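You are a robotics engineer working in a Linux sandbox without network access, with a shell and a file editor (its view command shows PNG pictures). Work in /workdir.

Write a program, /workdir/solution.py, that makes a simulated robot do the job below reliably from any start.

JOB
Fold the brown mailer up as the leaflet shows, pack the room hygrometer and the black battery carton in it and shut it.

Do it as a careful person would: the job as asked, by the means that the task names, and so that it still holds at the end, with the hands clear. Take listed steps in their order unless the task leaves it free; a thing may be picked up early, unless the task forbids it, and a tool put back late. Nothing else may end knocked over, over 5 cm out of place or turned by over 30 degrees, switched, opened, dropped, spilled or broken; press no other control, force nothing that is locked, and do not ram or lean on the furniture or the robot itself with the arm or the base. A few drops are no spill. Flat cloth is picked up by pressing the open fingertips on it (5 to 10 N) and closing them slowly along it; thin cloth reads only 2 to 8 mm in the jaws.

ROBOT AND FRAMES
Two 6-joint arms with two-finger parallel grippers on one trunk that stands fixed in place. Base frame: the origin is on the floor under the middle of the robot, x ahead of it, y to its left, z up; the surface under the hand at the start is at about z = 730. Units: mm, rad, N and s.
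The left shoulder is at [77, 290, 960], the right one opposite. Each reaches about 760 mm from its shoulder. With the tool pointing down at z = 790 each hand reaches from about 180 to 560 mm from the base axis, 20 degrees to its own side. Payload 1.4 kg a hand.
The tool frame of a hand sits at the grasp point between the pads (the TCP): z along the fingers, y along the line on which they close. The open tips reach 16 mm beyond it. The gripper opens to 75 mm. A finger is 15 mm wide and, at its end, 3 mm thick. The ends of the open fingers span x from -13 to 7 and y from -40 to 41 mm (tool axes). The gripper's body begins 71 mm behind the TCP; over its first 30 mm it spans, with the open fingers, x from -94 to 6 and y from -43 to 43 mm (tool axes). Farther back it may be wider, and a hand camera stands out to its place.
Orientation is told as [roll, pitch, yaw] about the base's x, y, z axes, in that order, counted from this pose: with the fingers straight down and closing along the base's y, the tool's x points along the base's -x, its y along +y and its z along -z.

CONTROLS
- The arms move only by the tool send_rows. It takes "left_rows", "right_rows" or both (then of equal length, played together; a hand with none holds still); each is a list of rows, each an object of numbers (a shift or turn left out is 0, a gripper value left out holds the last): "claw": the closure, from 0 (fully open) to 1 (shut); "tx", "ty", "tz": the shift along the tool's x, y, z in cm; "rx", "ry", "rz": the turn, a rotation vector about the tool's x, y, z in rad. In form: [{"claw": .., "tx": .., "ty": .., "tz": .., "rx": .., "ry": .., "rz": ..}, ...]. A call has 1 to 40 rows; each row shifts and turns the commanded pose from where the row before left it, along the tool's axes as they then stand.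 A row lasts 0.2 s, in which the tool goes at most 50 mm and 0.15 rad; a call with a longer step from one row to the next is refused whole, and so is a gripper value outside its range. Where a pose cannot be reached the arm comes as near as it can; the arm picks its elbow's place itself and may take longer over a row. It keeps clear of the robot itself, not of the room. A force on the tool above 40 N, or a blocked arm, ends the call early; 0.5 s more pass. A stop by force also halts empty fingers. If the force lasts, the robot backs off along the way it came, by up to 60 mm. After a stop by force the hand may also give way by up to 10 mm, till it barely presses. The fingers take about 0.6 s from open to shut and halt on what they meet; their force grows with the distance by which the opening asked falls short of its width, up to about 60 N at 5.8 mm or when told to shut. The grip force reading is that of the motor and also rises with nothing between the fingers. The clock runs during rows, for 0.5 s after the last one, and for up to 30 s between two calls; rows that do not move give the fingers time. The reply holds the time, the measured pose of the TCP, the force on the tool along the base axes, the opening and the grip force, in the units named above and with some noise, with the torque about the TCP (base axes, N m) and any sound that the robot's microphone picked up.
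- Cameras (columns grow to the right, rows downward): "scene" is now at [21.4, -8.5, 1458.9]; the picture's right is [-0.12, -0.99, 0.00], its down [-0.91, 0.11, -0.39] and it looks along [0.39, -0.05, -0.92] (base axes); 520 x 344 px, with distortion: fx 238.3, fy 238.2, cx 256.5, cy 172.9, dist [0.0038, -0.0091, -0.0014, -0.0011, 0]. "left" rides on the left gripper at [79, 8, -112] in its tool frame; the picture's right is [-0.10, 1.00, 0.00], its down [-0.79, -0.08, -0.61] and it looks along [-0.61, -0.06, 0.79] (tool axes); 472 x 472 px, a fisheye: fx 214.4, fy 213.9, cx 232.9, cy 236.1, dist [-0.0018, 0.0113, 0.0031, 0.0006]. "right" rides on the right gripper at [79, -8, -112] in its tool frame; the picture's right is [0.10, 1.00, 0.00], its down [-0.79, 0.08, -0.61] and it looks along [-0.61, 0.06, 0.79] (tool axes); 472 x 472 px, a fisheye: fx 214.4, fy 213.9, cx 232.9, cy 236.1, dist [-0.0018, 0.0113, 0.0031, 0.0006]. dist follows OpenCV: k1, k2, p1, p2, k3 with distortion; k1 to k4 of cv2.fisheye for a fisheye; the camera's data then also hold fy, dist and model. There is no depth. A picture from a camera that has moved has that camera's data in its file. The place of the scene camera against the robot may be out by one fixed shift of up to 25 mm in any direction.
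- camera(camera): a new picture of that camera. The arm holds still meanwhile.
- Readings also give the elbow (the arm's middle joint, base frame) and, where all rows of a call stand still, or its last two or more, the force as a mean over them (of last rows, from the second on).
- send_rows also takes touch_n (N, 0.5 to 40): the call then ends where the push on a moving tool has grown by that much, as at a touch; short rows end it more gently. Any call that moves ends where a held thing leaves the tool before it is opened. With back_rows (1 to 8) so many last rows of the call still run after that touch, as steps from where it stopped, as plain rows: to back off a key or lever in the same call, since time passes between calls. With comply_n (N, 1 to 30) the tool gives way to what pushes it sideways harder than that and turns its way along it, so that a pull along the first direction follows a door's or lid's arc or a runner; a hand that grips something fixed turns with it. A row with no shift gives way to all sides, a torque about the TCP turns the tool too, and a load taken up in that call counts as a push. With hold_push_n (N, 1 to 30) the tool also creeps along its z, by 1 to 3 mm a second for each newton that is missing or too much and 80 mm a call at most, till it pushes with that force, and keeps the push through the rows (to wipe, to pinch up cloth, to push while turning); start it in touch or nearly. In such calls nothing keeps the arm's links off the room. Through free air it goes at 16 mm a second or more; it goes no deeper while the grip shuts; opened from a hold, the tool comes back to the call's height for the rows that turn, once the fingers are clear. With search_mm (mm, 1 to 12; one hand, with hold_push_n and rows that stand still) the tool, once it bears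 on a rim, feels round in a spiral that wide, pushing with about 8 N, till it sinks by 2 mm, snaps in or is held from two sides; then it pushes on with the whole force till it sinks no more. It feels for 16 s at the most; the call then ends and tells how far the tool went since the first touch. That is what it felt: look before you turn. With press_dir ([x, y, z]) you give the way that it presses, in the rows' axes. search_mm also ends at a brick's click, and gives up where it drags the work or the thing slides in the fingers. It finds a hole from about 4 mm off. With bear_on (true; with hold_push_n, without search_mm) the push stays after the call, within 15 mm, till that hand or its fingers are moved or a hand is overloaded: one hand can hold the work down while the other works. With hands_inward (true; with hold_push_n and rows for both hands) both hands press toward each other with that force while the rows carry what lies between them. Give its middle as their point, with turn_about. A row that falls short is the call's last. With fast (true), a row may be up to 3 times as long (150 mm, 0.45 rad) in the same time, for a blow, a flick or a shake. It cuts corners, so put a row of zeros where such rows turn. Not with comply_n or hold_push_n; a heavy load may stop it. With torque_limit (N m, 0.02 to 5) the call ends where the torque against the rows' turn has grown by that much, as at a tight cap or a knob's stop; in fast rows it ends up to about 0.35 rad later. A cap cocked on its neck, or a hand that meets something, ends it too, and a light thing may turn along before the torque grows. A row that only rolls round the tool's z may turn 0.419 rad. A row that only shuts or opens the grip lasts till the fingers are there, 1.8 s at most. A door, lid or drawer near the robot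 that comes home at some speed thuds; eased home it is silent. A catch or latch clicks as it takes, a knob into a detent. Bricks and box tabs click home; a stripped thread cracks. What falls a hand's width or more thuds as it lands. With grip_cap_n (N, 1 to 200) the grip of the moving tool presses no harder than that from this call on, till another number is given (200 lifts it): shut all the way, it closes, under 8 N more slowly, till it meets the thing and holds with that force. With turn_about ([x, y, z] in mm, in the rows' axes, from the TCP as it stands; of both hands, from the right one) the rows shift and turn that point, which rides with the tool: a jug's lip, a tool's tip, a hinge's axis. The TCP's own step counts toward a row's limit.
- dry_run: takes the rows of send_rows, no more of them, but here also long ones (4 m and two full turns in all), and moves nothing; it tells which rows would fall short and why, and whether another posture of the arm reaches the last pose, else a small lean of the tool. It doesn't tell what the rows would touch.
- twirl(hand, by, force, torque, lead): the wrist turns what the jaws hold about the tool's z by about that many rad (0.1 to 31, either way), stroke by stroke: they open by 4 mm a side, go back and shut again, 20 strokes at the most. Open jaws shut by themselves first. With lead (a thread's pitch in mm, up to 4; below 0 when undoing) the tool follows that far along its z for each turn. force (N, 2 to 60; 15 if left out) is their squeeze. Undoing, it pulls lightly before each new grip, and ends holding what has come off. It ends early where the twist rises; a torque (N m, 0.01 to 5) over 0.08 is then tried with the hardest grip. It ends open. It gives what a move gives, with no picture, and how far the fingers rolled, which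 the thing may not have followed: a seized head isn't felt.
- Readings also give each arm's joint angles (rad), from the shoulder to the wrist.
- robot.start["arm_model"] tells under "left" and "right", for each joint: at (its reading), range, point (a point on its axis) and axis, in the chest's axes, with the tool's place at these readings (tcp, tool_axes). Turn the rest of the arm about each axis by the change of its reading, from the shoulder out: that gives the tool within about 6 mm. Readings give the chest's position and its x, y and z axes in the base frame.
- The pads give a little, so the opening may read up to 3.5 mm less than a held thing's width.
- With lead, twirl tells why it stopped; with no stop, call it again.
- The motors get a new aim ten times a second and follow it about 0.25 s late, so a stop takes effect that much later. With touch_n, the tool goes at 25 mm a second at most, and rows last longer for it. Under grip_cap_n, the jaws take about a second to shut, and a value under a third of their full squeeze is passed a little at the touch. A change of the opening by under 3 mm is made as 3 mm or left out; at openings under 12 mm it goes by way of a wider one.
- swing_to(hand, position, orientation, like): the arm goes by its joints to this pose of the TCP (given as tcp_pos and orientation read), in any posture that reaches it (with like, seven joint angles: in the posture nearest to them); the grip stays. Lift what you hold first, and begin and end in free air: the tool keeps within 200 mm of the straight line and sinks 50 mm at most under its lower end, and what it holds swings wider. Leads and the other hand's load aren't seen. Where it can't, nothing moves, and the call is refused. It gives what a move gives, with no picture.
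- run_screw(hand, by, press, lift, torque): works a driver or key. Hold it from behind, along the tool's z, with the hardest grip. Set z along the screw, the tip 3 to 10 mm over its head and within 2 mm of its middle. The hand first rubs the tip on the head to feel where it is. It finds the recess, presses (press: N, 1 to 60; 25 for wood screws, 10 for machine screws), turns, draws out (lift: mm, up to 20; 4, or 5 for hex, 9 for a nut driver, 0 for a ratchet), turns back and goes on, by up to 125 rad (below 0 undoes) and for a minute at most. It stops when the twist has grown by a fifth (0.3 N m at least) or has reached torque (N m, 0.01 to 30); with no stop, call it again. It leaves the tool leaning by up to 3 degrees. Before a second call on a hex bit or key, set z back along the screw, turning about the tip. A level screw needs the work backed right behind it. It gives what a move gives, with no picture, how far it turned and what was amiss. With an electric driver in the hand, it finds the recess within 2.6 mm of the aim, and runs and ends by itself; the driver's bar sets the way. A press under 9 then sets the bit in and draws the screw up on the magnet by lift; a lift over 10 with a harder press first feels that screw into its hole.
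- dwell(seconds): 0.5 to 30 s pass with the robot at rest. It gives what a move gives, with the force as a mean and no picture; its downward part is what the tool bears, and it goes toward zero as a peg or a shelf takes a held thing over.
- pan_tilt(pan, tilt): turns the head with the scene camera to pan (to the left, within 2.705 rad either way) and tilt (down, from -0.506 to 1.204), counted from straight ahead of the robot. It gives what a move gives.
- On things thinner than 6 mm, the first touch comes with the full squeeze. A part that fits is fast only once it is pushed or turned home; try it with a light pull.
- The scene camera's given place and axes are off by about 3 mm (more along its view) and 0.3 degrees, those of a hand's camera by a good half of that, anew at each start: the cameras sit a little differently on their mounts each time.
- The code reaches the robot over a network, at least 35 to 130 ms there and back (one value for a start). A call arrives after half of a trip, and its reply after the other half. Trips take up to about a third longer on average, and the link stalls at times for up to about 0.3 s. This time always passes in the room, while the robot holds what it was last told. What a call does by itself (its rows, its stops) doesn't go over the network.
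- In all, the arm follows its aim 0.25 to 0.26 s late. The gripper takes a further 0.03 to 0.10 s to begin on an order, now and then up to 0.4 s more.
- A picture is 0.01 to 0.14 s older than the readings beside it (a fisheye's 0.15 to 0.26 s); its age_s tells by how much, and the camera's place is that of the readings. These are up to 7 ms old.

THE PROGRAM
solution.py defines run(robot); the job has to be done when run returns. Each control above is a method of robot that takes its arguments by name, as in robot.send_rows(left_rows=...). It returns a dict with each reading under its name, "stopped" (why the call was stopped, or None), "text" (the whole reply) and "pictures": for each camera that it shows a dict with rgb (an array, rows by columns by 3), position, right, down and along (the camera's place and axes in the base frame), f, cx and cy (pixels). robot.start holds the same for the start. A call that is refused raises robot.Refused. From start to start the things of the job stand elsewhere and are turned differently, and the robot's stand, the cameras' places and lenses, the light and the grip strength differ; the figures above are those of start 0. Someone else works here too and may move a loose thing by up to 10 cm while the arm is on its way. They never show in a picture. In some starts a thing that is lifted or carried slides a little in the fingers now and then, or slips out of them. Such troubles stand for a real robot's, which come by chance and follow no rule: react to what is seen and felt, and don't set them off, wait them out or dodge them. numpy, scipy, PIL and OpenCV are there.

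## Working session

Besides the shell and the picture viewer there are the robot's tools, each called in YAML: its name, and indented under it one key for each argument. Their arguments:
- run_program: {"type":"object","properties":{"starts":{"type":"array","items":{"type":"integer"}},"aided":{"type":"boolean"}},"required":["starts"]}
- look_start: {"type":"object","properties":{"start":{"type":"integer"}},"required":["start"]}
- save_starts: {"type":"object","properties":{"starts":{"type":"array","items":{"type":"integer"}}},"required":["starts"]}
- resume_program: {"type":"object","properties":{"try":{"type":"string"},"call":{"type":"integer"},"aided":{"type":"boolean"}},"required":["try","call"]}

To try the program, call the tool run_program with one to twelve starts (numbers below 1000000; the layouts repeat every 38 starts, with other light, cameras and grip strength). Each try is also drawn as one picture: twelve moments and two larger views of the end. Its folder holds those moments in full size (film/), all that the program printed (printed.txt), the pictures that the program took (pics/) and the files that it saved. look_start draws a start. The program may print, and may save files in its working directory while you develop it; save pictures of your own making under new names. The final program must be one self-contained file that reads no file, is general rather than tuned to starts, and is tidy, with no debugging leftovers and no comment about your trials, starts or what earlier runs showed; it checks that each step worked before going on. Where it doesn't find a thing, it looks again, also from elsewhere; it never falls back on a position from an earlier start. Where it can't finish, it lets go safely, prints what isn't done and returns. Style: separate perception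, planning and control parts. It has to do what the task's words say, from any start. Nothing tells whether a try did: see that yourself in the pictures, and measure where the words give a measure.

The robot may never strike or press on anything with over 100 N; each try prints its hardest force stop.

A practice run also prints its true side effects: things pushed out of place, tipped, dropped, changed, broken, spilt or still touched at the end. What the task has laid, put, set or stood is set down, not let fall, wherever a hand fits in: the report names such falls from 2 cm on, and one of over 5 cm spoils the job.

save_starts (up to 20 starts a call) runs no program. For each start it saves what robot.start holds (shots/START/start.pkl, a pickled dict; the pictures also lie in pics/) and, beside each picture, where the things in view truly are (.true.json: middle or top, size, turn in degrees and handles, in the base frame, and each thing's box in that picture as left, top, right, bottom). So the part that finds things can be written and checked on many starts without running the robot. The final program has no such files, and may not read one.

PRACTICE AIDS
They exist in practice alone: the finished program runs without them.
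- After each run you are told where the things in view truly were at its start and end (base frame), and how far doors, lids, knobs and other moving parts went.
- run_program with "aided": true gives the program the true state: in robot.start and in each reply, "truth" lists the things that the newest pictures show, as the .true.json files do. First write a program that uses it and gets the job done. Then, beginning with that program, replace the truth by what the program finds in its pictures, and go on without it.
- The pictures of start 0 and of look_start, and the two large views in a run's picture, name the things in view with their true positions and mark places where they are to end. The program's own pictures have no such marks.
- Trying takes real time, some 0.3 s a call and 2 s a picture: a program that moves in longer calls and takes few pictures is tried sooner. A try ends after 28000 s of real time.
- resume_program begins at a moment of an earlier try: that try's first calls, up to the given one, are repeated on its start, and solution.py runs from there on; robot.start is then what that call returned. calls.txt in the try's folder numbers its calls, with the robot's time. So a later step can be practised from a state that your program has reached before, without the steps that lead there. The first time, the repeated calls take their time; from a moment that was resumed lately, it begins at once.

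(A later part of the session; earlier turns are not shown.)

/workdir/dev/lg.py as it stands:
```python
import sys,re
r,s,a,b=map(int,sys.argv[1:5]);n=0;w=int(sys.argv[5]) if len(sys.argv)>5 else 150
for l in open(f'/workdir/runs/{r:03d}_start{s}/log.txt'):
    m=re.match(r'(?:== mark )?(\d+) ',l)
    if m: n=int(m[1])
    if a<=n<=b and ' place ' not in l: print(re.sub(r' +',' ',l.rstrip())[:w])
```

run_program:
  starts: [27,16,12,29]
  aided: true

```text
start 27: the program ran to its end; ended at 1127 s after 566 calls; force stops 0; side effects: none; picture: runs/106_start27/film.png
truly, at the start (base frame, mm): brown mailer middle [376.0, 4.0, 731.0], turned -113.0 degrees; room hygrometer middle [303.0, 449.0, 740.0], turned -52.0 degrees; brown mailer inside top [380.0, 3.0, 733.0], turned -113.0 degrees; black battery carton middle [409.0, -296.0, 738.0], turned 21.0 degrees; brown mailer right outer wall middle [321.0, -124.0, 731.0], turned to 0.0 degrees (shut 90.0, open 0.0); brown mailer right wall top middle [307.0, -156.0, 731.0], turned to 0.0 degrees (shut 90.0, open 0.0); brown mailer right front ear middle [234.0, -81.0, 731.0], turned to -0.0 degrees (shut 90.0, open 0.0); brown mailer right inner wall middle [293.0, -188.0, 731.0], turned to 0.0 degrees (shut 90.0, open 0.0); brown mailer right back ear middle [412.0, -158.0, 731.0], turned to 0.0 degrees (shut 90.0, open 0.0); brown mailer front wall middle [286.0, 43.0, 731.0], turned to 0.0 degrees (shut 90.0, open 0.0); brown mailer back wall middle [466.0, -34.0, 731.0], turned to -0.0 degrees (shut 90.0, open 0.0); brown mailer left front ear middle [340.0, 166.0, 731.0], turned to -0.0 degrees (shut 90.0, open 0.0); brown mailer right lid wing middle [509.0, -184.0, 731.0],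 turned to 0.0 degrees (shut 90.0, open 0.0); brown mailer left outer wall middle [431.0, 133.0, 731.0], turned to 0.0 degrees (shut 90.0, open 0.0); brown mailer lid middle [555.0, -72.0, 731.0], turned to 0.0 degrees (shut 90.0, open 0.0); brown mailer left wall top middle [445.0, 165.0, 731.0], turned to 0.0 degrees (shut 90.0, open 0.0)
truly, at the end (base frame, mm): brown mailer middle [380.0, 10.0, 731.0], turned -88.0 degrees; room hygrometer middle [303.0, 449.0, 740.0], turned -52.0 degrees; brown mailer inside top [384.0, 10.0, 733.0], turned -88.0 degrees; black battery carton middle [410.0, -298.0, 738.0], turned 20.0 degrees; blue plug middle [424.0, -400.0, 736.0], turned 0.0 degrees; shield roof middle [445.0, 548.0, 738.0], turned -90.0 degrees; red plug middle [463.0, -428.0, 736.0], turned 0.0 degrees; spacer middle [434.0, 650.0, 743.0], turned -90.0 degrees; thumb nut middle [518.0, 520.0, 737.0], turned -90.0 degrees; yellow plug middle [502.0, -400.0, 736.0], turned 0.0 degrees; spacer middle [478.0, 650.0, 743.0], turned -90.0 degrees; thumb nut middle [518.0, 580.0, 737.0], turned -90.0 degrees; green plug middle [541.0, -430.0, 735.0], turned 0.0 degrees; right peg strip middle [500.0, 650.0, 736.0], turned -90.0 degrees; spacer middle [522.0, 650.0, 743.0], turned -90.0 degrees; brown mailer right inner wall middle [386.0, -172.0, 777.0], turned to 57.1 degrees (shut 90.0, open 0.0)
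truly, parts that move: brown mailer right outer wall turns from 90 (shut) to 0 (open) degrees: 0 at the start, -0.1 to 90.4 on the way, 11.4 at the end; brown mailer right wall top turns from 90 (shut) to 0 (open) degrees: 0 at the start, -0.1 to 66.7 on the way, 11.6 at the end; brown mailer right front ear turns from 90 (shut) to 0 (open) degrees: -0 at the start, -8.6 to 172 on the way, 84.3 at the end; brown mailer right inner wall turns from 90 (shut) to 0 (open) degrees: 0 at the start, 0 to 120.2 on the way, 57.1 at the end; brown mailer right back ear turns from 90 (shut) to 0 (open) degrees: 0 at the start, 0 to 170.9 on the way, 89.2 at the end; brown mailer front wall turns from 90 (shut) to 0 (open) degrees: 0 at the start, 0 to 140.3 on the way, 91.2 at the end; brown mailer back wall turns from 90 (shut) to 0 (open) degrees: -0 at the start, -0.3 to 91.5 on the way, 90.2 at the end; brown mailer left front ear turns from 90 (shut) to 0 (open) degrees: -0 at the start, -8.6 to 172 on the way, 89.6 at the end

start 16: the program ran to its end; ended at 563 s after 266 calls; force stops 2, the hardest at 46 N; side effects: none; picture: runs/106_start16/film.png
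truly, at the start (base frame, mm): brown mailer middle [425.0, 52.0, 731.0], turned 161.0 degrees; room hygrometer middle [396.0, 329.0, 740.0], turned -5.0 degrees; brown mailer inside top [423.0, 49.0, 733.0], turned 161.0 degrees; black battery carton middle [415.0, -328.0, 738.0], turned 134.0 degrees; brown mailer right outer wall middle [292.0, 97.0, 731.0], turned to 0.0 degrees (shut 90.0, open 0.0); brown mailer right wall top middle [259.0, 108.0, 731.0], turned to 0.0 degrees (shut 90.0, open 0.0); brown mailer right front ear middle [328.0, 187.0, 731.0], turned to -0.0 degrees (shut 90.0, open 0.0); brown mailer right inner wall middle [226.0, 119.0, 731.0], turned to 0.0 degrees (shut 90.0, open 0.0); brown mailer right lid wing middle [248.0, -95.0, 731.0], turned to 0.0 degrees (shut 90.0, open 0.0); brown mailer right back ear middle [266.0, 4.0, 731.0], turned to 0.0 degrees (shut 90.0, open 0.0); brown mailer front wall middle [456.0, 145.0, 731.0], turned to 0.0 degrees (shut 90.0, open 0.0); brown mailer lid middle [362.0, -132.0, 731.0], turned to 0.0 degrees (shut 90.0, open 0.0); brown mailer back wall middle [393.0, -41.0, 731.0], turned to -0.0 degrees (shut 90.0, open 0.0); brown mailer tuck flap middle [333.0, -220.0, 731.0], turned to -0.0 degrees (shut 90.0, open 0.0); brown mailer left lid wing middle [476.0, -172.0, 731.0], turned to 0.0 degrees (shut 90.0, open 0.0); brown mailer left outer wall middle [557.0, 7.0, 731.0], turned to 0.0 degrees (shut 90.0, open 0.0)
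truly, at the end (base frame, mm): brown mailer middle [377.0, -3.0, 731.0], turned -85.0 degrees; room hygrometer middle [396.0, 329.0, 740.0], turned -5.0 degrees; brown mailer inside top [381.0, -2.0, 733.0], turned -85.0 degrees; black battery carton middle [415.0, -328.0, 738.0], turned 134.0 degrees; blue plug middle [474.0, -500.0, 736.0], turned 0.0 degrees; spacer middle [484.0, 550.0, 743.0], turned -90.0 degrees; shield roof middle [495.0, 448.0, 738.0], turned -90.0 degrees; red plug middle [513.0, -528.0, 736.0], turned 0.0 degrees; spacer middle [528.0, 550.0, 743.0], turned -90.0 degrees; yellow plug middle [552.0, -500.0, 736.0], turned 0.0 degrees; right peg strip middle [550.0, 550.0, 736.0], turned -90.0 degrees; brown mailer left inner wall middle [357.0, 205.0, 732.0], turned to 0.0 degrees (shut 90.0, open 0.0); thumb nut middle [568.0, 480.0, 737.0], turned -90.0 degrees; shield base middle [515.0, 660.0, 787.0], turned -90.0 degrees; brown mailer right inner wall middle [396.0, -211.0, 732.0], turned to 0.0 degrees (shut 90.0, open 0.0); thumb nut middle [568.0, 420.0, 737.0], turned -90.0 degrees
truly, parts that move: brown mailer right outer wall turns from 90 (shut) to 0 (open) degrees: 0 at the start, -0.3 to 8.4 on the way, 0.4 at the end; brown mailer right wall top turns from 90 (shut) to 0 (open) degrees: 0 at the start, 0 to 0 on the way, 0 at the end; brown mailer right front ear turns from 90 (shut) to 0 (open) degrees: -0 at the start, -0.9 to 163.2 on the way, 83.8 at the end; brown mailer right inner wall turns from 90 (shut) to 0 (open) degrees: 0 at the start, 0 to 0 on the way, 0 at the end; brown mailer right lid wing turns from 90 (shut) to 0 (open) degrees: 0 at the start, 0 to 1.3 on the way, 1.2 at the end; brown mailer right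 back ear turns from 90 (shut) to 0 (open) degrees: 0 at the start, 0 to 164.1 on the way, 87.2 at the end; brown mailer front wall turns from 90 (shut) to 0 (open) degrees: 0 at the start, 0 to 134.5 on the way, 77.8 at the end; brown mailer lid turns from 90 (shut) to 0 (open) degrees: 0 at the start, -1.5 to 0.1 on the way, -0.2 at the end

start 12: the program ran to its end; ended at 889 s after 422 calls; force stops 0; side effects: none; picture: runs/106_start12/film.png
truly, at the start (base frame, mm): brown mailer middle [281.0, -85.0, 731.0], turned -64.0 degrees; room hygrometer middle [260.0, 321.0, 740.0], turned 28.0 degrees; brown mailer inside top [284.0, -84.0, 733.0], turned -64.0 degrees; black battery carton middle [302.0, -367.0, 738.0], turned 179.0 degrees; brown mailer right wall top middle [359.0, -242.0, 731.0], turned to 0.0 degrees (shut 90.0, open 0.0); brown mailer left back ear middle [307.0, 79.0, 731.0], turned to 0.0 degrees (shut 90.0, open 0.0); brown mailer right outer wall middle [343.0, -211.0, 731.0], turned to 0.0 degrees (shut 90.0, open 0.0); brown mailer right inner wall middle [374.0, -273.0, 731.0], turned to 0.0 degrees (shut 90.0, open 0.0); brown mailer left lid wing middle [403.0, 110.0, 731.0], turned to 0.0 degrees (shut 90.0, open 0.0); brown mailer right front ear middle [254.0, -249.0, 731.0], turned to -0.0 degrees (shut 90.0, open 0.0); brown mailer right back ear middle [427.0, -163.0, 731.0], turned to 0.0 degrees (shut 90.0, open 0.0); brown mailer left outer wall middle [218.0, 40.0, 731.0], turned to 0.0 degrees (shut 90.0, open 0.0); brown mailer back wall middle [369.0, -42.0, 731.0], turned to -0.0 degrees (shut 90.0, open 0.0); brown mailer left wall top middle [203.0, 71.0, 731.0], turned to 0.0 degrees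 (shut 90.0, open 0.0); brown mailer lid middle [455.0, 1.0, 731.0], turned to 0.0 degrees (shut 90.0, open 0.0); brown mailer left inner wall middle [188.0, 102.0, 731.0], turned to 0.0 degrees (shut 90.0, open 0.0)
truly, at the end (base frame, mm): brown mailer middle [382.0, 21.0, 731.0], turned -89.0 degrees; black battery carton middle [373.0, -25.0, 741.0], turned -180.0 degrees; blue plug middle [374.0, -500.0, 736.0], turned 0.0 degrees; spacer middle [384.0, 550.0, 743.0], turned -90.0 degrees; shield roof middle [395.0, 448.0, 738.0], turned -90.0 degrees; red plug middle [413.0, -528.0, 736.0], turned 0.0 degrees; spacer middle [428.0, 550.0, 743.0], turned -90.0 degrees; yellow plug middle [452.0, -500.0, 736.0], turned 0.0 degrees; thumb nut middle [468.0, 480.0, 737.0], turned -90.0 degrees; right peg strip middle [450.0, 550.0, 736.0], turned -90.0 degrees; thumb nut middle [468.0, 420.0, 737.0], turned -90.0 degrees; spacer middle [472.0, 550.0, 743.0], turned -90.0 degrees; shield base middle [415.0, 660.0, 787.0], turned -90.0 degrees; green plug middle [491.0, -530.0, 735.0], turned 0.0 degrees; spacer middle [516.0, 550.0, 743.0], turned -90.0 degrees; solar cell middle [528.0, 450.0, 735.0], turned -90.0 degrees
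truly, parts that move: brown mailer right wall top turns from 90 (shut) to 0 (open) degrees: 0 at the start, -0.1 to 99.2 on the way, 80.4 at the end; brown mailer left back ear turns from 90 (shut) to 0 (open) degrees: 0 at the start, 0 to 165.7 on the way, 89.6 at the end; brown mailer right outer wall turns from 90 (shut) to 0 (open) degrees: 0 at the start, -0.8 to 90.4 on the way, 89.6 at the end; brown mailer right inner wall turns from 90 (shut) to 0 (open) degrees: 0 at the start, 0 to 109.3 on the way, 98.9 at the end; brown mailer left lid wing turns from 90 (shut) to 0 (open) degrees: 0 at the start, 0 to 172 on the way, 89.1 at the end; brown mailer right front ear turns from 90 (shut) to 0 (open) degrees: -0 at the start, -15.8 to 171.5 on the way, 89.6 at the end; brown mailer right back ear turns from 90 (shut) to 0 (open) degrees: 0 at the start, 0 to 168.5 on the way, 89.6 at the end; brown mailer left outer wall turns from 90 (shut) to 0 (open) degrees: 0 at the start, 0 to 90.4 on the way, 89.6 at the end

start 29: the program ran to its end; ended at 556 s after 261 calls; force stops 0; side effects: none; picture: runs/106_start29/film.png
truly, at the start (base frame, mm): brown mailer middle [273.0, 132.0, 731.0], turned -64.0 degrees; room hygrometer middle [280.0, 402.0, 740.0], turned -145.0 degrees; brown mailer inside top [276.0, 134.0, 733.0], turned -64.0 degrees; black battery carton middle [270.0, -261.0, 738.0], turned -8.0 degrees; brown mailer right front ear middle [246.0, -32.0, 731.0], turned to -0.0 degrees (shut 90.0, open 0.0); brown mailer right outer wall middle [335.0, 7.0, 731.0], turned to 0.0 degrees (shut 90.0, open 0.0); brown mailer right wall top middle [351.0, -24.0, 731.0], turned to 0.0 degrees (shut 90.0, open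 0.0); brown mailer right inner wall middle [366.0, -55.0, 731.0], turned to 0.0 degrees (shut 90.0, open 0.0); brown mailer front wall middle [185.0, 88.0, 731.0], turned to 0.0 degrees (shut 90.0, open 0.0); brown mailer left back ear middle [299.0, 296.0, 731.0], turned to 0.0 degrees (shut 90.0, open 0.0); brown mailer right back ear middle [419.0, 55.0, 731.0], turned to 0.0 degrees (shut 90.0, open 0.0); brown mailer left wall top middle [195.0, 289.0, 731.0], turned to 0.0 degrees (shut 90.0, open 0.0); brown mailer left outer wall middle [210.0, 257.0, 731.0], turned to 0.0 degrees (shut 90.0, open 0.0); brown mailer left lid wing middle [394.0, 327.0, 731.0], turned to 0.0 degrees (shut 90.0, open 0.0); brown mailer left inner wall middle [179.0, 319.0, 731.0], turned to 0.0 degrees (shut 90.0, open 0.0); brown mailer back wall middle [360.0, 176.0, 731.0], turned to -0.0 degrees (shut 90.0, open 0.0)
truly, at the end (base frame, mm): brown mailer middle [319.0, -83.0, 731.0], turned -33.0 degrees; room hygrometer middle [280.0, 402.0, 740.0], turned -145.0 degrees; brown mailer inside top [321.0, -80.0, 733.0], turned -33.0 degrees; black battery carton middle [269.0, -266.0, 738.0], turned -15.0 degrees; blue plug middle [374.0, -400.0, 736.0], turned 0.0 degrees; shield roof middle [395.0, 548.0, 738.0], turned -90.0 degrees; red plug middle [413.0, -428.0, 736.0], turned 0.0 degrees; spacer middle [384.0, 650.0, 743.0], turned -90.0 degrees; thumb nut middle [468.0, 520.0, 737.0], turned -90.0 degrees; yellow plug middle [452.0, -400.0, 736.0], turned 0.0 degrees; thumb nut middle [468.0, 580.0, 737.0], turned -90.0 degrees; green plug middle [491.0, -430.0, 735.0], turned 0.0 degrees; right peg strip middle [450.0, 650.0, 736.0], turned -90.0 degrees; spacer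 middle [472.0, 650.0, 743.0], turned -90.0 degrees; solar cell middle [528.0, 550.0, 735.0], turned -90.0 degrees; brown mailer right front ear middle [382.0, -177.0, 767.0], turned to 90.9 degrees (shut 90.0, open 0.0)
truly, parts that move: brown mailer right front ear turns from 90 (shut) to 0 (open) degrees: -0 at the start, -1.1 to 172 on the way, 90.9 at the end; brown mailer right outer wall turns from 90 (shut) to 0 (open) degrees: 0 at the start, 0 to 8 on the way, 0.6 at the end; brown mailer right wall top turns from 90 (shut) to 0 (open) degrees: 0 at the start, 0 to 0.2 on the way, 0.2 at the end; brown mailer right inner wall turns from 90 (shut) to 0 (open) degrees: 0 at the start, 0 to 0.2 on the way, 0.2 at the end; brown mailer front wall turns from 90 (shut) to 0 (open) degrees: 0 at the start, 0 to 134.8 on the way, 78.6 at the end; brown mailer left back ear turns from 90 (shut) to 0 (open) degrees: 0 at the start, 0 to 165.8 on the way, 85.9 at the end; brown mailer right back ear turns from 90 (shut) to 0 (open) degrees: 0 at the start, 0 to 151.3 on the way, 82.7 at the end; brown mailer left wall top turns from 90 (shut) to 0 (open) degrees: 0 at the start, 0 to 3.2 on the way, 0.5 at the end
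```

```bash
cd /workdir && grep '!!\|EXC\|END\|== mark' runs/106_*/log.txt | cut -c1-230 | sed 's/runs.106_//; s/.log.txt//'
```

```text
start12:== mark 0 survey 0,0,0 t0
start12:== mark 3 raise_front 277,-91,-64 t3
start12:== mark 13   pinch_front 325,-96,-65 t37
start12:== mark 39   pinch_front 332,-84,-66 t89
start12:== mark 71   pinch_front 334,-4,-71 t148
start12:== mark 83   pinch_front 337,-1,-71 t175
start12:== mark 95   pinch_front 342,1,-70 t200
start12:== mark 109 set_front 338,1,-70 t231
start12:== mark 110   press_front 338,1,-70 t235
start12:== mark 117 first_ears 340,2,-70 t255
start12:== mark 145 second_ears 335,20,-91 t314
start12:== mark 170 first_wall 336,19,-91 t370
start12:== mark 186   clamp_ears 360,19,-89 t408
start12:!! Trouble in rolling one side wall: the walls slipped in the grip ['first_wall:103', 'clamp_ears:337']
start12:== mark 218 first_wall 357,14,-89 t479
start12:== mark 225   clamp_ears 357,14,-89 t494
start12:== mark 243   roll_wall 353,22,-91 t529
start12:== mark 258   seat_wall 353,22,-91 t557
start12:== mark 267 second_wall 352,17,-91 t580
start12:== mark 271   roll_wall 353,16,-90 t586
start12:== mark 287   seat_wall 352,15,-91 t615
start12:== mark 302 pack_hygrometer 374,15,-91 t644
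start12:== mark 316   put_in 373,16,-91 t666
start12:== mark 326 pack_carton 366,19,-90 t685
start12:== mark 340   put_in 365,19,-90 t706
start12:== mark 350 fold_wings 362,18,-91 t726
start12:== mark 355   fold_wing 367,19,-91 t738
start12:== mark 375   fold_wing 372,16,-88 t780
start12:== mark 391 shut 378,17,-90 t811
start12:== mark 395   crease_tuck 375,18,-90 t822
start12:== mark 401   wedge_tuck 375,19,-88 t841
start12:== mark 415   close_lid 375,21,-88 t867
start12:!! The mailer is folded, packed and shut. 
start12:END 422 rt=80 lbe=90 ro=90 ri=99 lw=89 rfe=90 rbe=90 lo=90 B=91 lt=81 L=91 li=98 lfe=90 F=89 rw=94 T=89
start16:== mark 0 survey 0,0,0 t0
start16:== mark 3 raise_front 407,52,-199 t3
start16:== mark 40   pinch_front 367,12,-92 t74
start16:== mark 53   pinch_front 372,12,-92 t101
start16:== mark 67 set_front 378,9,-92 t130
start16:== mark 68   press_front 378,9,-92 t132
start16:== mark 75 first_ears 376,9,-92 t152
start16:== mark 100 second_ears 380,8,-92 t201
start16:== mark 125 first_wall 382,10,-92 t253
start16:== mark 139   clamp_ears 389,1,-91 t287
start16:!! Trouble in rolling one side wall: the walls slipped in the grip ['first_wall:103', 'clamp_ears:337']
start16:== mark 172 first_wall 382,5,-93 t358
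start16:== mark 179   clamp_ears 383,5,-93 t372
start16:!! Trouble in rolling one side wall: stopped in row 4 (left hand): the force on the tool passed its limit at 46 N (the readings are from after the stop); the commanded pose is now the measured one ['first_
start16:== mark 210 first_wall 378,6,-90 t440
start16:== mark 217   clamp_ears 379,6,-90 t453
start16:!! Trouble in rolling one side wall: the left hand grips too hard ['first_wall:103', 'clamp_ears:323', 'grip_lightly:30']
start16:== mark 247 first_wall 378,3,-87 t522
start16:== mark 254   clamp_ears 377,3,-87 t536
start16:!! Trouble in rolling one side wall: stopped in row 4 (right hand): the arm was blocked; the commanded pose is now the measured one ['first_wall:103', 'clamp_ears:316', 'move:194', 'play:176']
start16:!! Not done: rolling one side wall; rolling the other side wall; packing the hygrometer; packing the battery carton; folding the lid's wings; shutting the lid 
start16:END 266 ro=0 rt=0 rfe=84 ri=0 rw=1 rbe=87 F=78 L=-0 B=42 T=0 lw=1 lo=0 lbe=77 lfe=90 lt=1 li=0
start27:== mark 0 survey 0,0,0 t0
start27:== mark 3 raise_front 366,-1,-113 t3
start27:== mark 12   pinch_front 396,-19,-116 t24
start27:== mark 25   pinch_front 402,-24,-116 t47
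start27:== mark 37   pinch_front 405,-26,-115 t69
start27:== mark 51 set_front 400,-26,-114 t96
start27:== mark 52   press_front 400,-26,-114 t98
start27:== mark 59 first_ears 398,-26,-114 t118
start27:== mark 87 second_ears 382,-12,-93 t171
start27:== mark 115 first_wall 369,-8,-93 t228
start27:== mark 129   clamp_ears 375,-5,-94 t260
start27:== mark 146   roll_wall 370,-7,-92 t295
start27:== mark 161   seat_wall 370,-7,-92 t322
start27:!! Trouble in rolling one side wall: the right wall did not click in ['first_wall:105', 'seat_wall:383']
start27:== mark 213 first_wall 367,-4,-93 t423
start27:== mark 220   clamp_ears 368,-4,-93 t437
start27:!! Trouble in rolling one side wall: the walls slipped in the grip ['first_wall:103', 'clamp_ears:337']
start27:== mark 253 first_wall 373,12,-96 t507
start27:== mark 260   clamp_ears 373,12,-96 t521
start27:!! Trouble in rolling one side wall: the walls slipped in the grip ['first_wall:103', 'clamp_ears:337']
start27:== mark 291 first_wall 371,20,-98 t589
start27:== mark 298   clamp_ears 372,20,-98 t603
start27:== mark 314   roll_wall 371,24,-101 t634
start27:== mark 330   seat_wall 371,24,-101 t662
start27:== mark 350 second_wall 368,23,-100 t698
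start27:== mark 357   roll_wall 364,21,-92 t711
start27:== mark 372   seat_wall 367,18,-90 t737
start27:!! Trouble in rolling the other side wall: the right wall did not click in ['second_wall:115', 'seat_wall:383']
start27:== mark 408 second_wall 375,14,-90 t814
start27:== mark 412   roll_wall 375,14,-90 t822
start27:== mark 427   seat_wall 375,14,-90 t847
start27:!! Trouble in rolling the other side wall: the right wall did not click in ['second_wall:115', 'seat_wall:383']
start27:== mark 463 second_wall 378,12,-89 t924
start27:== mark 467   roll_wall 378,13,-89 t932
start27:== mark 482   seat_wall 377,13,-89 t958
start27:!! Trouble in rolling the other side wall: the right wall did not click in ['second_wall:115', 'seat_wall:383']
start27:== mark 518 second_wall 380,11,-88 t1035
start27:== mark 522   roll_wall 380,11,-88 t1043
start27:== mark 537   seat_wall 380,11,-88 t1068
start27:!! Trouble in rolling the other side wall: the right wall did not click in ['second_wall:115', 'seat_wall:383']
start27:!! Not done: rolling the other side wall; packing the hygrometer; packing the battery carton; folding the lid's wings; shutting the lid 
start27:END 566 ro=11 rt=12 rfe=84 ri=57 rbe=89 F=91 B=90 lfe=90 rw=-1 lo=90 L=-1 lt=80 li=100 lbe=90 lw=1 T=0
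start29:== mark 0 survey 0,0,0 t0
start29:== mark 3 raise_front 269,124,-63 t3
start29:== mark 31   pinch_front 321,35,-117 t68
start29:== mark 54   pinch_front 324,40,-115 t113
start29:== mark 78 set_front 317,38,-116 t154
start29:== mark 79   press_front 317,38,-116 t157
start29:== mark 86 first_ears 314,39,-116 t176
start29:== mark 120 second_ears 324,21,-84 t244
start29:== mark 148 first_wall 314,40,-90 t304
start29:== mark 164   clamp_ears 347,40,-90 t338
start29:!! Trouble in rolling one side wall: the walls slipped in the grip ['first_wall:103', 'clamp_ears:337']
start29:== mark 196 first_wall 347,40,-91 t410
start29:!! Trouble in rolling one side wall: stopped in row 5 (left hand): the arm was blocked; the commanded pose is now the measured one ['first_wall:99', 'hold_back_ear:274', 'approach:268', 'move:194']
start29:== mark 222 first_wall 302,-5,-65 t468
start29:!! Trouble in rolling one side wall: stopped in row 4 (right hand): the arm was blocked; the commanded pose is now the measured one ['first_wall:96', 'turn_back:294', 'move:194', 'play:176']
start29:== mark 242 first_wall 296,-15,-61 t515
start29:!! Trouble in rolling one side wall: stopped in row 3 (left hand): the arm was blocked; the commanded pose is now the measured one ['first_wall:99', 'hold_back_ear:274', 'approach:268', 'move:194']
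start29:!! Not done: rolling one side wall; rolling the other side wall; packing the hygrometer; packing the battery carton; folding the lid's wings; shutting the lid 
start29:END 261 rfe=91 ro=1 rt=0 ri=0 F=79 lbe=86 rbe=83 lt=0 lo=0 lw=-23 li=0 B=45 rw=1 lfe=91 L=0 T=10
```

```bash
cd /workdir && for s in "12 186 204" "12 225 243" "16 139 158" "29 164 182"; do echo "--- $s"; python3 dev/lg.py 106 $s 200; done
```

```text
--- 12 186 204
186 turn_back:294 r 101,24,32 e-2,1,4 F1,-2,11 g2/60 box3,3,1,y0 B=86
== mark 186 clamp_ears 360,19,-89 t408
187 look_along:306 l -160,-22,119 e0,-2,0 F1,-2,0 g75 box3,3,1,y0
188 LOOK l q0.69 c1 n68 tip -158,-20,119 box4,4,1,y0 B~87(86)
189 clamp_ears:316 r 103,22,28 e-2,1,5 F2,-4,19 g2/60 box4,4,1,y0 B=92
190 clamp_ears:319 l -105,-33,97 e0,-2,1 F0,1,1 g75 box4,4,1,y0
191 LOOK l q0.70 c6 n79 tip -114,-30,97 box-2,6,1,y-0
192 clamp_ears:321 l -104,-5,14 e1,-2,1 F-1,-3,0 g30 box-2,6,1,y-0
193 clamp_ears:322 l -105,-4,13 e0,0,0 F-1,-2,2 g30 box-2,6,1,y-0
194 grip_lightl:26 l -106,-3,13 e-1,1,0 F-1,-3,2 g3/10 box-2,6,1,y-0 lbe=91 lfe=91
195 clamp_ears:325 l -107,-1,9 e-2,-2,4 F0,-7,12 g3/10 box-2,6,1,y-0
196 clamp_ears:328 l -105,-1,7 e0,-2,2 F-1,-8,15 g3/11 box-2,6,1,y-0
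197 clamp_ears:328 l -105,1,4 e0,0,-1 F0,-6,13 g3/5 box-2,6,1,y-0 lbe=93 lfe=93
198 grip:17 l -105,1,4 e0,0,-1 F-2,-8,15 g2/32 box-2,6,1,y-0
199 grip:18 l -105,1,4 e0,0,-1 F-1,-6,15 g2/60 box-2,6,1,y-0
200 clamp_ears:331 l -104,-1,4 e1,-2,0 F1,1,11 g2/60 box-2,6,1,y-0
201 let_go:35 r 98,-21,76 e2,3,-1 F-2,3,-2 g75 box-2,6,1,y-0 rbe=89 rfe=89
202 look_along:306 r 162,-20,117 e2,0,-2 F0,-3,-1 g75 box-2,6,1,y-0
203 LOOK r q0.57 c3 n72 s32,8,3,32 tip 162,-21,118 box-2,5,1,y-0
!! Trouble in rolling one side wall: the walls slipped in the grip ['first_wall:103', 'clamp_ears:337']
204 let_go:35 r 189,-22,172 e1,-1,-2 F0,-1,-2 g75 box-2,5,1,y-0 L=-2
--- 12 225 243
225 turn_back:294 l -105,23,30 e0,-3,1 F-1,-1,10 g2/60 box-7,1,1,y-2 B=84
== mark 225 clamp_ears 357,14,-89 t494
226 look_along:306 r 162,-21,118 e1,-1,-2 F1,-4,0 g75 box-7,1,1,y-2
227 LOOK r q0.52 c2 n85 tip 167,-13,118 box-2,5,1,y-1 B~86(84) rt~1(0)/0.4 ri~-1(0)/0.5 lbe~92(95) lt~1(0)/0.0 li~1(-0)/0.0
228 clamp_ears:316 l -99,22,26 e2,-2,3 F-2,0,21 g2/60 box-2,5,2,y-1 B=90 lbe=96
229 clamp_ears:319 r 102,-30,99 e-3,2,2 F2,-1,0 g75 box-1,5,2,y-1
230 LOOK r q0.65 c3 n78 tip 105,-28,98 box1,5,2,y-0 rt~2(0)/0.3 ri~-1(0)/0.6 lt~1(0)/0.0 li~0(-0)/0.7
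231 clamp_ears:321 r 108,-7,8 e3,-5,-3 F2,-2,1 g30 box1,5,2,y-0
232 clamp_ears:322 r 106,-4,10 e1,-1,-1 F0,-1,-1 g30 box1,5,2,y-0
233 grip_lightl:26 r 105,-3,10 e0,0,-1 F0,-1,0 g3/9 box1,5,2,y-0 rbe=91
234 clamp_ears:325 r 105,-2,8 e0,-3,3 F1,-7,11 g3/9 box1,5,1,y-0 rfe=91
235 clamp_ears:328 r 106,-1,5 e1,-2,0 F2,-8,12 g3/11 box1,5,1,y-0
236 clamp_ears:328 r 106,-1,4 e1,-2,-1 F-1,-6,11 g3/9 box1,5,1,y-0
237 clamp_ears:328 r 106,-1,5 e1,-2,0 F-2,-6,14 g3/9 box1,5,1,y-0
238 grip:17 r 106,-1,5 e1,-2,0 F-2,-6,13 g2/34 box1,5,1,y-0
239 grip:18 r 106,-1,5 e1,-2,0 F0,-6,11 g2/60 box1,5,1,y-0
240 clamp_ears:331 r 104,-3,4 e-2,-2,0 F-1,3,12 g2/60 box1,5,1,y-0
241 let_go:35 l -98,-22,76 e-3,-1,-1 F0,2,-1 g75 box1,5,1,y-0 lbe=88 lfe=91
242 look_along:306 l -161,-21,119 e-1,-2,-1 F1,-3,0 g75 box1,5,1,y-0
243 LOOK l q0.70 c4 n61 s48,26,15,48 tip -157,-22,119 box2,5,1,y0 rt~2(0)/0.0 ri~-1(0)/0.0 lt~2(0)/0.5 li~-2(-0)/0.6
== mark 243 roll_wall 353,22,-91 t529
--- 16 139 158
139 turn_back:294 l -103,26,31 e2,-4,-2 r-1,-3,1 F2,3,6 g2/58 box-3,1,1,y-2 B=76
== mark 139 clamp_ears 389,1,-91 t287
140 look_along:306 r 161,-21,119 e0,-1,-1 F0,-3,-1 g75 box-3,1,1,y-2
141 LOOK r q0.68 c2 n95 tip 165,-12,119 box0,6,1,y-0 B~76(76) lbe~92(93)
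142 clamp_ears:316 l -100,19,24 e2,-5,2 r-2,-3,0 F-1,1,14 g2/58 box0,6,4,y-0,t2 B=91 F=76
143 clamp_ears:319 r 106,-31,96 e1,1,0 F1,0,2 g75 box0,6,4,y-0,t2
144 LOOK r q0.67 c9 n65 tip 110,-27,93 box3,8,4,y0,t2
145 clamp_ears:321 r 106,-8,18 e1,0,-2 F2,-2,0 g30 box4,8,4,y0,t2
146 clamp_ears:322 r 105,-8,19 e0,0,0 F0,0,-2 g30 box4,8,4,y0,t2
147 grip_lightl:26 r 104,-7,21 e-1,1,1 F-1,2,0 g3/9 box4,8,4,y0,t2 rbe=91 rfe=91
148 clamp_ears:325 r 105,-5,14 e0,-6,9 F2,-8,15 g3/11 box3,8,4,y0,t2 rbe=93
149 clamp_ears:328 r 106,-2,6 e1,-3,1 F-1,-5,15 g3/11 box3,8,4,y0,t2 rbe=91
150 clamp_ears:328 r 106,0,3 e1,-1,-2 F-1,-6,15 g3/10 box3,8,4,y0,t2
151 clamp_ears:328 r 106,0,4 e1,-1,-1 F-1,-6,10 g3/9 box3,8,4,y0,t2
152 grip:17 r 106,1,4 e1,0,-1 F1,-5,10 g2/33 box3,8,4,y1,t2 lfe=88
153 grip:18 r 106,1,4 e1,0,-1 F1,-6,10 g2/58 box3,8,4,y1,t2
154 clamp_ears:331 r 104,-2,4 e-2,-2,0 F-2,4,7 g2/57 box3,8,4,y1,t2
155 let_go:35 l -97,-21,74 e-2,-1,-1 F1,3,-1 g75 box4,8,3,y0,t2 F=78 lbe=87
156 look_along:306 l -160,-22,119 e0,-3,-3 F1,-3,0 g75 box4,7,3,y0,t1
157 LOOK l q0.68 c2 n60 s38,17,10,46 tip -158,-22,119 box4,7,3,y0,t1
!! Trouble in rolling one side wall: the walls slipped in the grip ['first_wall:103', 'clamp_ears:337']
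158 let_go:35 l -187,-21,173 e-1,-2,-2 F1,0,-1 g75 box4,7,3,y0,t1 L=-2
--- 29 164 182
164 turn_back:294 l -102,28,36 e3,-2,1 F0,0,8 g2/56 box0,4,1,y-1 B=78
== mark 164 clamp_ears 347,40,-90 t338
165 look_along:306 r 160,-22,118 e1,-2,-1 F1,-2,-1 g75 box0,4,1,y-1
166 LOOK r q0.58 c4 n91 tip 156,-19,118 box-4,5,1,y-0 B~78(78)
167 clamp_ears:316 l -106,19,26 e3,-2,3 F-2,-4,20 g2/56 box-4,5,1,y-0 B=92
168 clamp_ears:319 r 106,-34,95 e1,-2,-2 F2,-2,0 g75 box-4,5,1,y-0
169 LOOK r q0.60 c6 n90 tip 114,-31,95 box2,7,1,y0
170 clamp_ears:321 r 103,-7,19 e-2,0,0 F1,-2,1 g30 box2,7,1,y0
171 clamp_ears:322 r 103,-5,19 e-2,2,1 F-1,0,1 g30 box2,7,1,y0
172 grip_lightl:26 r 104,-5,19 e-1,2,0 F0,-1,1 g2/31 box2,7,1,y0 rfe=91
173 grip_lightl:29 r 104,-5,19 e-1,1,0 F2,0,1 g15 box2,7,1,y0
174 grip_lightl:26 r 104,-6,19 e-1,1,0 F0,0,1 g3/9 box2,7,1,y0
175 clamp_ears:325 r 104,1,5 e-1,0,0 F1,-6,9 g3/9 box2,7,1,y0 F=88 rfe=93
176 grip:17 r 104,1,5 e-1,0,0 F1,-5,9 g2/32 box2,7,1,y0
177 grip:18 r 104,1,5 e-1,0,0 F1,-5,10 g2/56 box2,7,1,y0
178 clamp_ears:331 r 103,-1,4 e-1,-2,-1 F1,0,14 g2/56 box2,7,1,y0
179 let_go:35 l -102,-21,75 e-2,1,0 F0,1,-2 g75 box2,7,1,y0 B=43 F=92 lbe=87 rbe=81
180 look_along:306 l -161,-22,116 e0,-2,-1 F1,-4,0 g75 box2,7,1,y0
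181 LOOK l q0.61 c4 n88 s22,10,47,14 tip -159,-23,117 box2,6,1,y0
!! Trouble in rolling one side wall: the walls slipped in the grip ['first_wall:103', 'clamp_ears:337']
182 let_go:35 l -188,-24,171 e-1,-3,0 F0,0,-1 g75 box2,6,1,y0
```

```bash
cd /workdir && python3 dev/lg.py 106 27 129 200 190
```

```text
129 turn_back:294 r 104,23,30 e-1,-4,1 F0,0,9 g2/59 box2,-3,1,y2 B=83
== mark 129 clamp_ears 375,-5,-94 t260
130 look_along:306 l -160,-22,118 e1,-2,-2 F0,-3,0 g75 box2,-3,1,y2
131 LOOK l q0.66 c2 n83 tip -161,-12,119 box1,3,1,y1 B~82(83) rbe~92(94) lfe~91(84)
132 clamp_ears:316 r 102,22,23 e-2,-3,2 r-2,3,-1 F1,0,22 g2/59 box1,3,2,y1 B=92 rbe=95
133 clamp_ears:319 l -104,-33,96 e1,-1,-1 F1,2,0 g75 box1,3,2,y1
134 LOOK l q0.63 c4 n64 tip -105,-31,94 box1,2,2,y-0 lfe~91(84)
135 clamp_ears:321 l -106,-5,12 e-1,-1,-3 F-1,-1,1 g30 box1,2,2,y-0
136 clamp_ears:322 l -105,-5,12 e0,0,-2 F1,-1,-2 g30 box1,2,2,y-0
137 grip_lightl:26 l -104,-2,15 e1,2,1 F0,0,-1 g2/26 box1,2,2,y-0 lbe=93 lfe=92
138 grip_lightl:29 l -104,-2,15 e1,2,1 F0,-1,-2 g14 box1,2,2,y-0 lbe=90
139 grip_lightl:26 l -104,-2,15 e1,2,1 F-1,0,0 g3/9 box1,2,2,y-0 lbe=92
140 clamp_ears:325 l -107,2,4 e-2,1,-1 F-2,-5,8 g3/4 box1,2,1,y-0 lbe=90 lfe=90
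141 grip:17 l -107,2,4 e-2,1,-1 F-1,-5,9 g2/32 box1,2,1,y-0
142 grip:18 l -107,2,4 e-2,1,-1 F-1,-4,10 g2/59 box1,2,1,y-0
143 clamp_ears:331 l -106,0,3 e1,-2,0 F0,-2,15 g2/59 box1,2,1,y-0
144 let_go:35 r 100,-22,74 e1,0,-1 F-1,1,-2 g75 box1,2,1,y-0 rbe=89 rfe=89
145 look_along:306 r 161,-20,120 e1,-1,-2 F-1,-4,0 g75 box1,2,1,y-0
146 LOOK r q0.68 c4 n77 s56,33,23,55 tip 158,-21,121 box0,2,1,y-0
== mark 146 roll_wall 370,-7,-92 t295
147 reach_under:229 r 262,-9,52 e1,-2,-2 F0,0,2 g75 box0,2,1,y-0
148 LOOK r q0.68 c2 n67 tip 260,-9,52 box0,2,1,y-0
149 reach_under:230 r 264,-8,45 e-1,0,0 F-2,0,2 g0/43 box0,2,1,y-0
150 reach_under:232 r 269,-9,22 e-1,-1,0 F-2,-2,1 g0/43 box0,2,1,y-0
151 reach_under:233 l -108,1,4 e0,-1,1 F1,2,4 g2/59 box-2,3,16,y-0,t8 lo=8
152 reach_under:234 r 216,-9,13 e1,-1,2 F2,0,-2 g0/44 box-2,3,16,y-0,t8
153 reach_under:235 l -106,1,3 e1,-1,0 F-2,-3,11 g2/59 box0,3,2,y-0 lo=1 ri=6 ro=12 rt=6
154 roll_wall:355 l -106,1,3 e1,-1,0 F-5,-5,13 g2/59 box0,4,2,y-0
155 roll_wall:357 r 180,-7,96 e-2,1,3 F2,3,-2 g10 box0,4,1,y-0 ri=8 ro=47 rt=9
156 roll_wall:357 r 82,-14,112 e-1,-6,0 F3,0,3 g64 box0,4,1,y-0 B=89 ri=14 ro=90 rt=17
157 roll_wall:357 r 58,-14,70 e3,-6,-6 F2,-1,5 g75 box0,4,1,y-0 ri=22 rt=65
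158 roll_wall:357 r 58,-10,46 e2,-2,-2 F0,0,-1 g62 box0,4,1,y-0 ri=50 rt=67
159 roll_wall:357 r 70,-8,30 e0,0,2 F2,-3,2 g41 box0,4,1,y-0 ri=76
160 roll_wall:357 r 90,-6,20 e-2,2,2 F3,-3,2 g18 box0,4,1,y-0 ri=104
161 roll_wall:359 l -107,3,3 e1,0,0 F1,3,7 g2/58 box0,4,1,y-0
== mark 161 seat_wall 370,-7,-92 t322
162 seat_wall:366 r 96,-6,20 e-4,2,2 F1,-1,1 g28 box0,4,1,y-0 B=91 ri=94 rt=64
163 set_height:343 l -107,4,4 e0,1,1 F0,-1,2 g2/59 box-1,3,1,y-0 B=89
164 seat_wall:371 r 103,-7,19 e-2,1,1 F-3,2,0 g9/37 box-2,4,2,y-1 ri=113 rt=67
165 seat_wall:374 r 102,-8,19 e-1,-1,0 F1,-1,1 g9/37 box-2,3,2,y-1
166 seat_wall:376 r 102,-9,20 e-1,-1,1 F2,-2,0 g9/10 box-2,3,2,y-1 ri=116 rt=64
167 seat_wall:379 r 103,-10,18 e0,-2,-1 F1,0,10 g9/10 box-2,3,2,y-1
168 seat_wall:379 r 103,-11,14 e1,-4,-5 F0,1,14 g9/11 box-2,3,2,y-1 B=91
169 seat_wall:379 r 104,-13,8 e2,-5,-11 F-2,1,14 g9/12 box-2,3,2,y-1
170 set_height:343 l -108,4,3 e-1,0,2 F-2,-4,8 g2/59 box-2,3,1,y-1
171 set_height:347 l -108,4,3 e-1,0,3 F-2,-5,11 g2/59 box-2,3,1,y-1
172 set_height:347 l -108,4,3 e-1,0,4 F-2,-5,11 g2/59 box-2,3,1,y-1
173 set_height:347 l -108,4,3 e-1,0,6 F-2,-4,13 g2/59 box-2,3,1,y-1
174 set_height:347 l -108,4,3 e-1,0,7 F-2,-5,14 g2/59 box-2,3,1,y-1
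175 set_height:347 l -108,4,3 e-1,0,8 F-2,-5,16 g2/59 box-2,3,1,y-1
176 seat_wall:371 r 103,-3,19 e-2,5,1 F-3,4,0 g8/36 box-2,3,1,y-1 B=89 ri=119 rt=61
177 seat_wall:374 r 103,-3,19 e1,0,-1 F1,-3,0 g8/38 box-2,3,1,y-1
178 seat_wall:376 r 103,-3,19 e1,0,0 F1,-2,1 g9/7 box-2,4,1,y-1
179 seat_wall:379 r 104,-4,18 e1,-1,-1 F0,-1,10 g9/8 box-1,4,1,y-1
180 seat_wall:379 r 104,-5,13 e2,-2,-6 F-2,0,13 g9/9 box-1,4,1,y-1
181 seat_wall:379 r 105,-7,6 e2,-4,-13 F-1,2,14 g9/10 box-1,4,1,y-1 B=91
182 set_height:343 l -108,5,4 e0,1,-1 F0,-1,1 g2/59 box-1,4,1,y-1 ri=117
183 set_height:347 l -108,5,4 e0,1,-2 F0,0,0 g2/59 box-1,4,2,y-1 rt=63
184 set_height:347 l -108,5,4 e0,1,-3 F0,-1,0 g2/59 box-1,4,2,y-1
185 set_height:347 l -108,5,4 e0,1,-4 F0,0,0 g2/59 box-1,4,2,y-1
186 set_height:347 l -108,5,4 e0,1,-5 F2,1,0 g2/59 box-1,4,2,y-1
187 seat_wall:371 r 102,-3,19 e-3,5,1 F-3,4,0 g9/36 box-2,1,2,y-1 B=89 ri=119 rt=60
188 seat_wall:374 r 103,-2,18 e2,1,0 F2,-3,0 g8/36 box-1,1,2,y-1,t1
189 seat_wall:376 r 103,-2,18 e1,1,0 F2,-3,2 g9/7 box-2,1,2,y-1,t1
190 seat_wall:379 r 102,-4,17 e1,-1,-2 F0,-1,9 g9/8 box-2,1,2,y-1
191 seat_wall:379 r 103,-5,11 e1,-3,-8 F-1,1,11 g9/8 box-2,1,2,y-2
192 seat_wall:379 r 104,-7,4 e3,-4,-15 F-2,2,11 g9/9 box-2,1,2,y-2 B=91 rt=62
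193 set_height:343 l -109,2,3 e0,-1,0 F-1,-1,9 g2/59 box-2,1,1,y-1
194 seat_wall:371 r 102,-2,19 e-3,6,1 F-3,5,-1 g8/45 box-2,2,1,y-1 B=89 rt=59
195 seat_wall:374 r 103,-1,18 e1,1,-1 F1,-3,0 g9/8 box-2,2,2,y-1
196 seat_wall:379 r 104,-3,17 e2,-1,-2 F0,0,10 g9/9 box-2,2,1,y-1 rt=61
197 seat_wall:379 r 104,-4,12 e3,-2,-6 F0,0,13 g9/10 box-2,2,1,y-1
198 seat_wall:379 r 105,-9,2 e3,-6,-17 F-2,2,11 g9/5 box-2,1,1,y-1 B=91
!! Trouble in rolling one side wall: the right wall did not click in ['first_wall:105', 'seat_wall:383']
199 let_go:35 r 100,-22,75 e-1,1,1 F0,0,-1 g75 box-1,2,1,y-1 B=89 ri=72 ro=52 rt=38
200 rise:51 r 100,-22,111 e-2,2,1 F0,0,-1 g75 box-1,2,1,y-1
```

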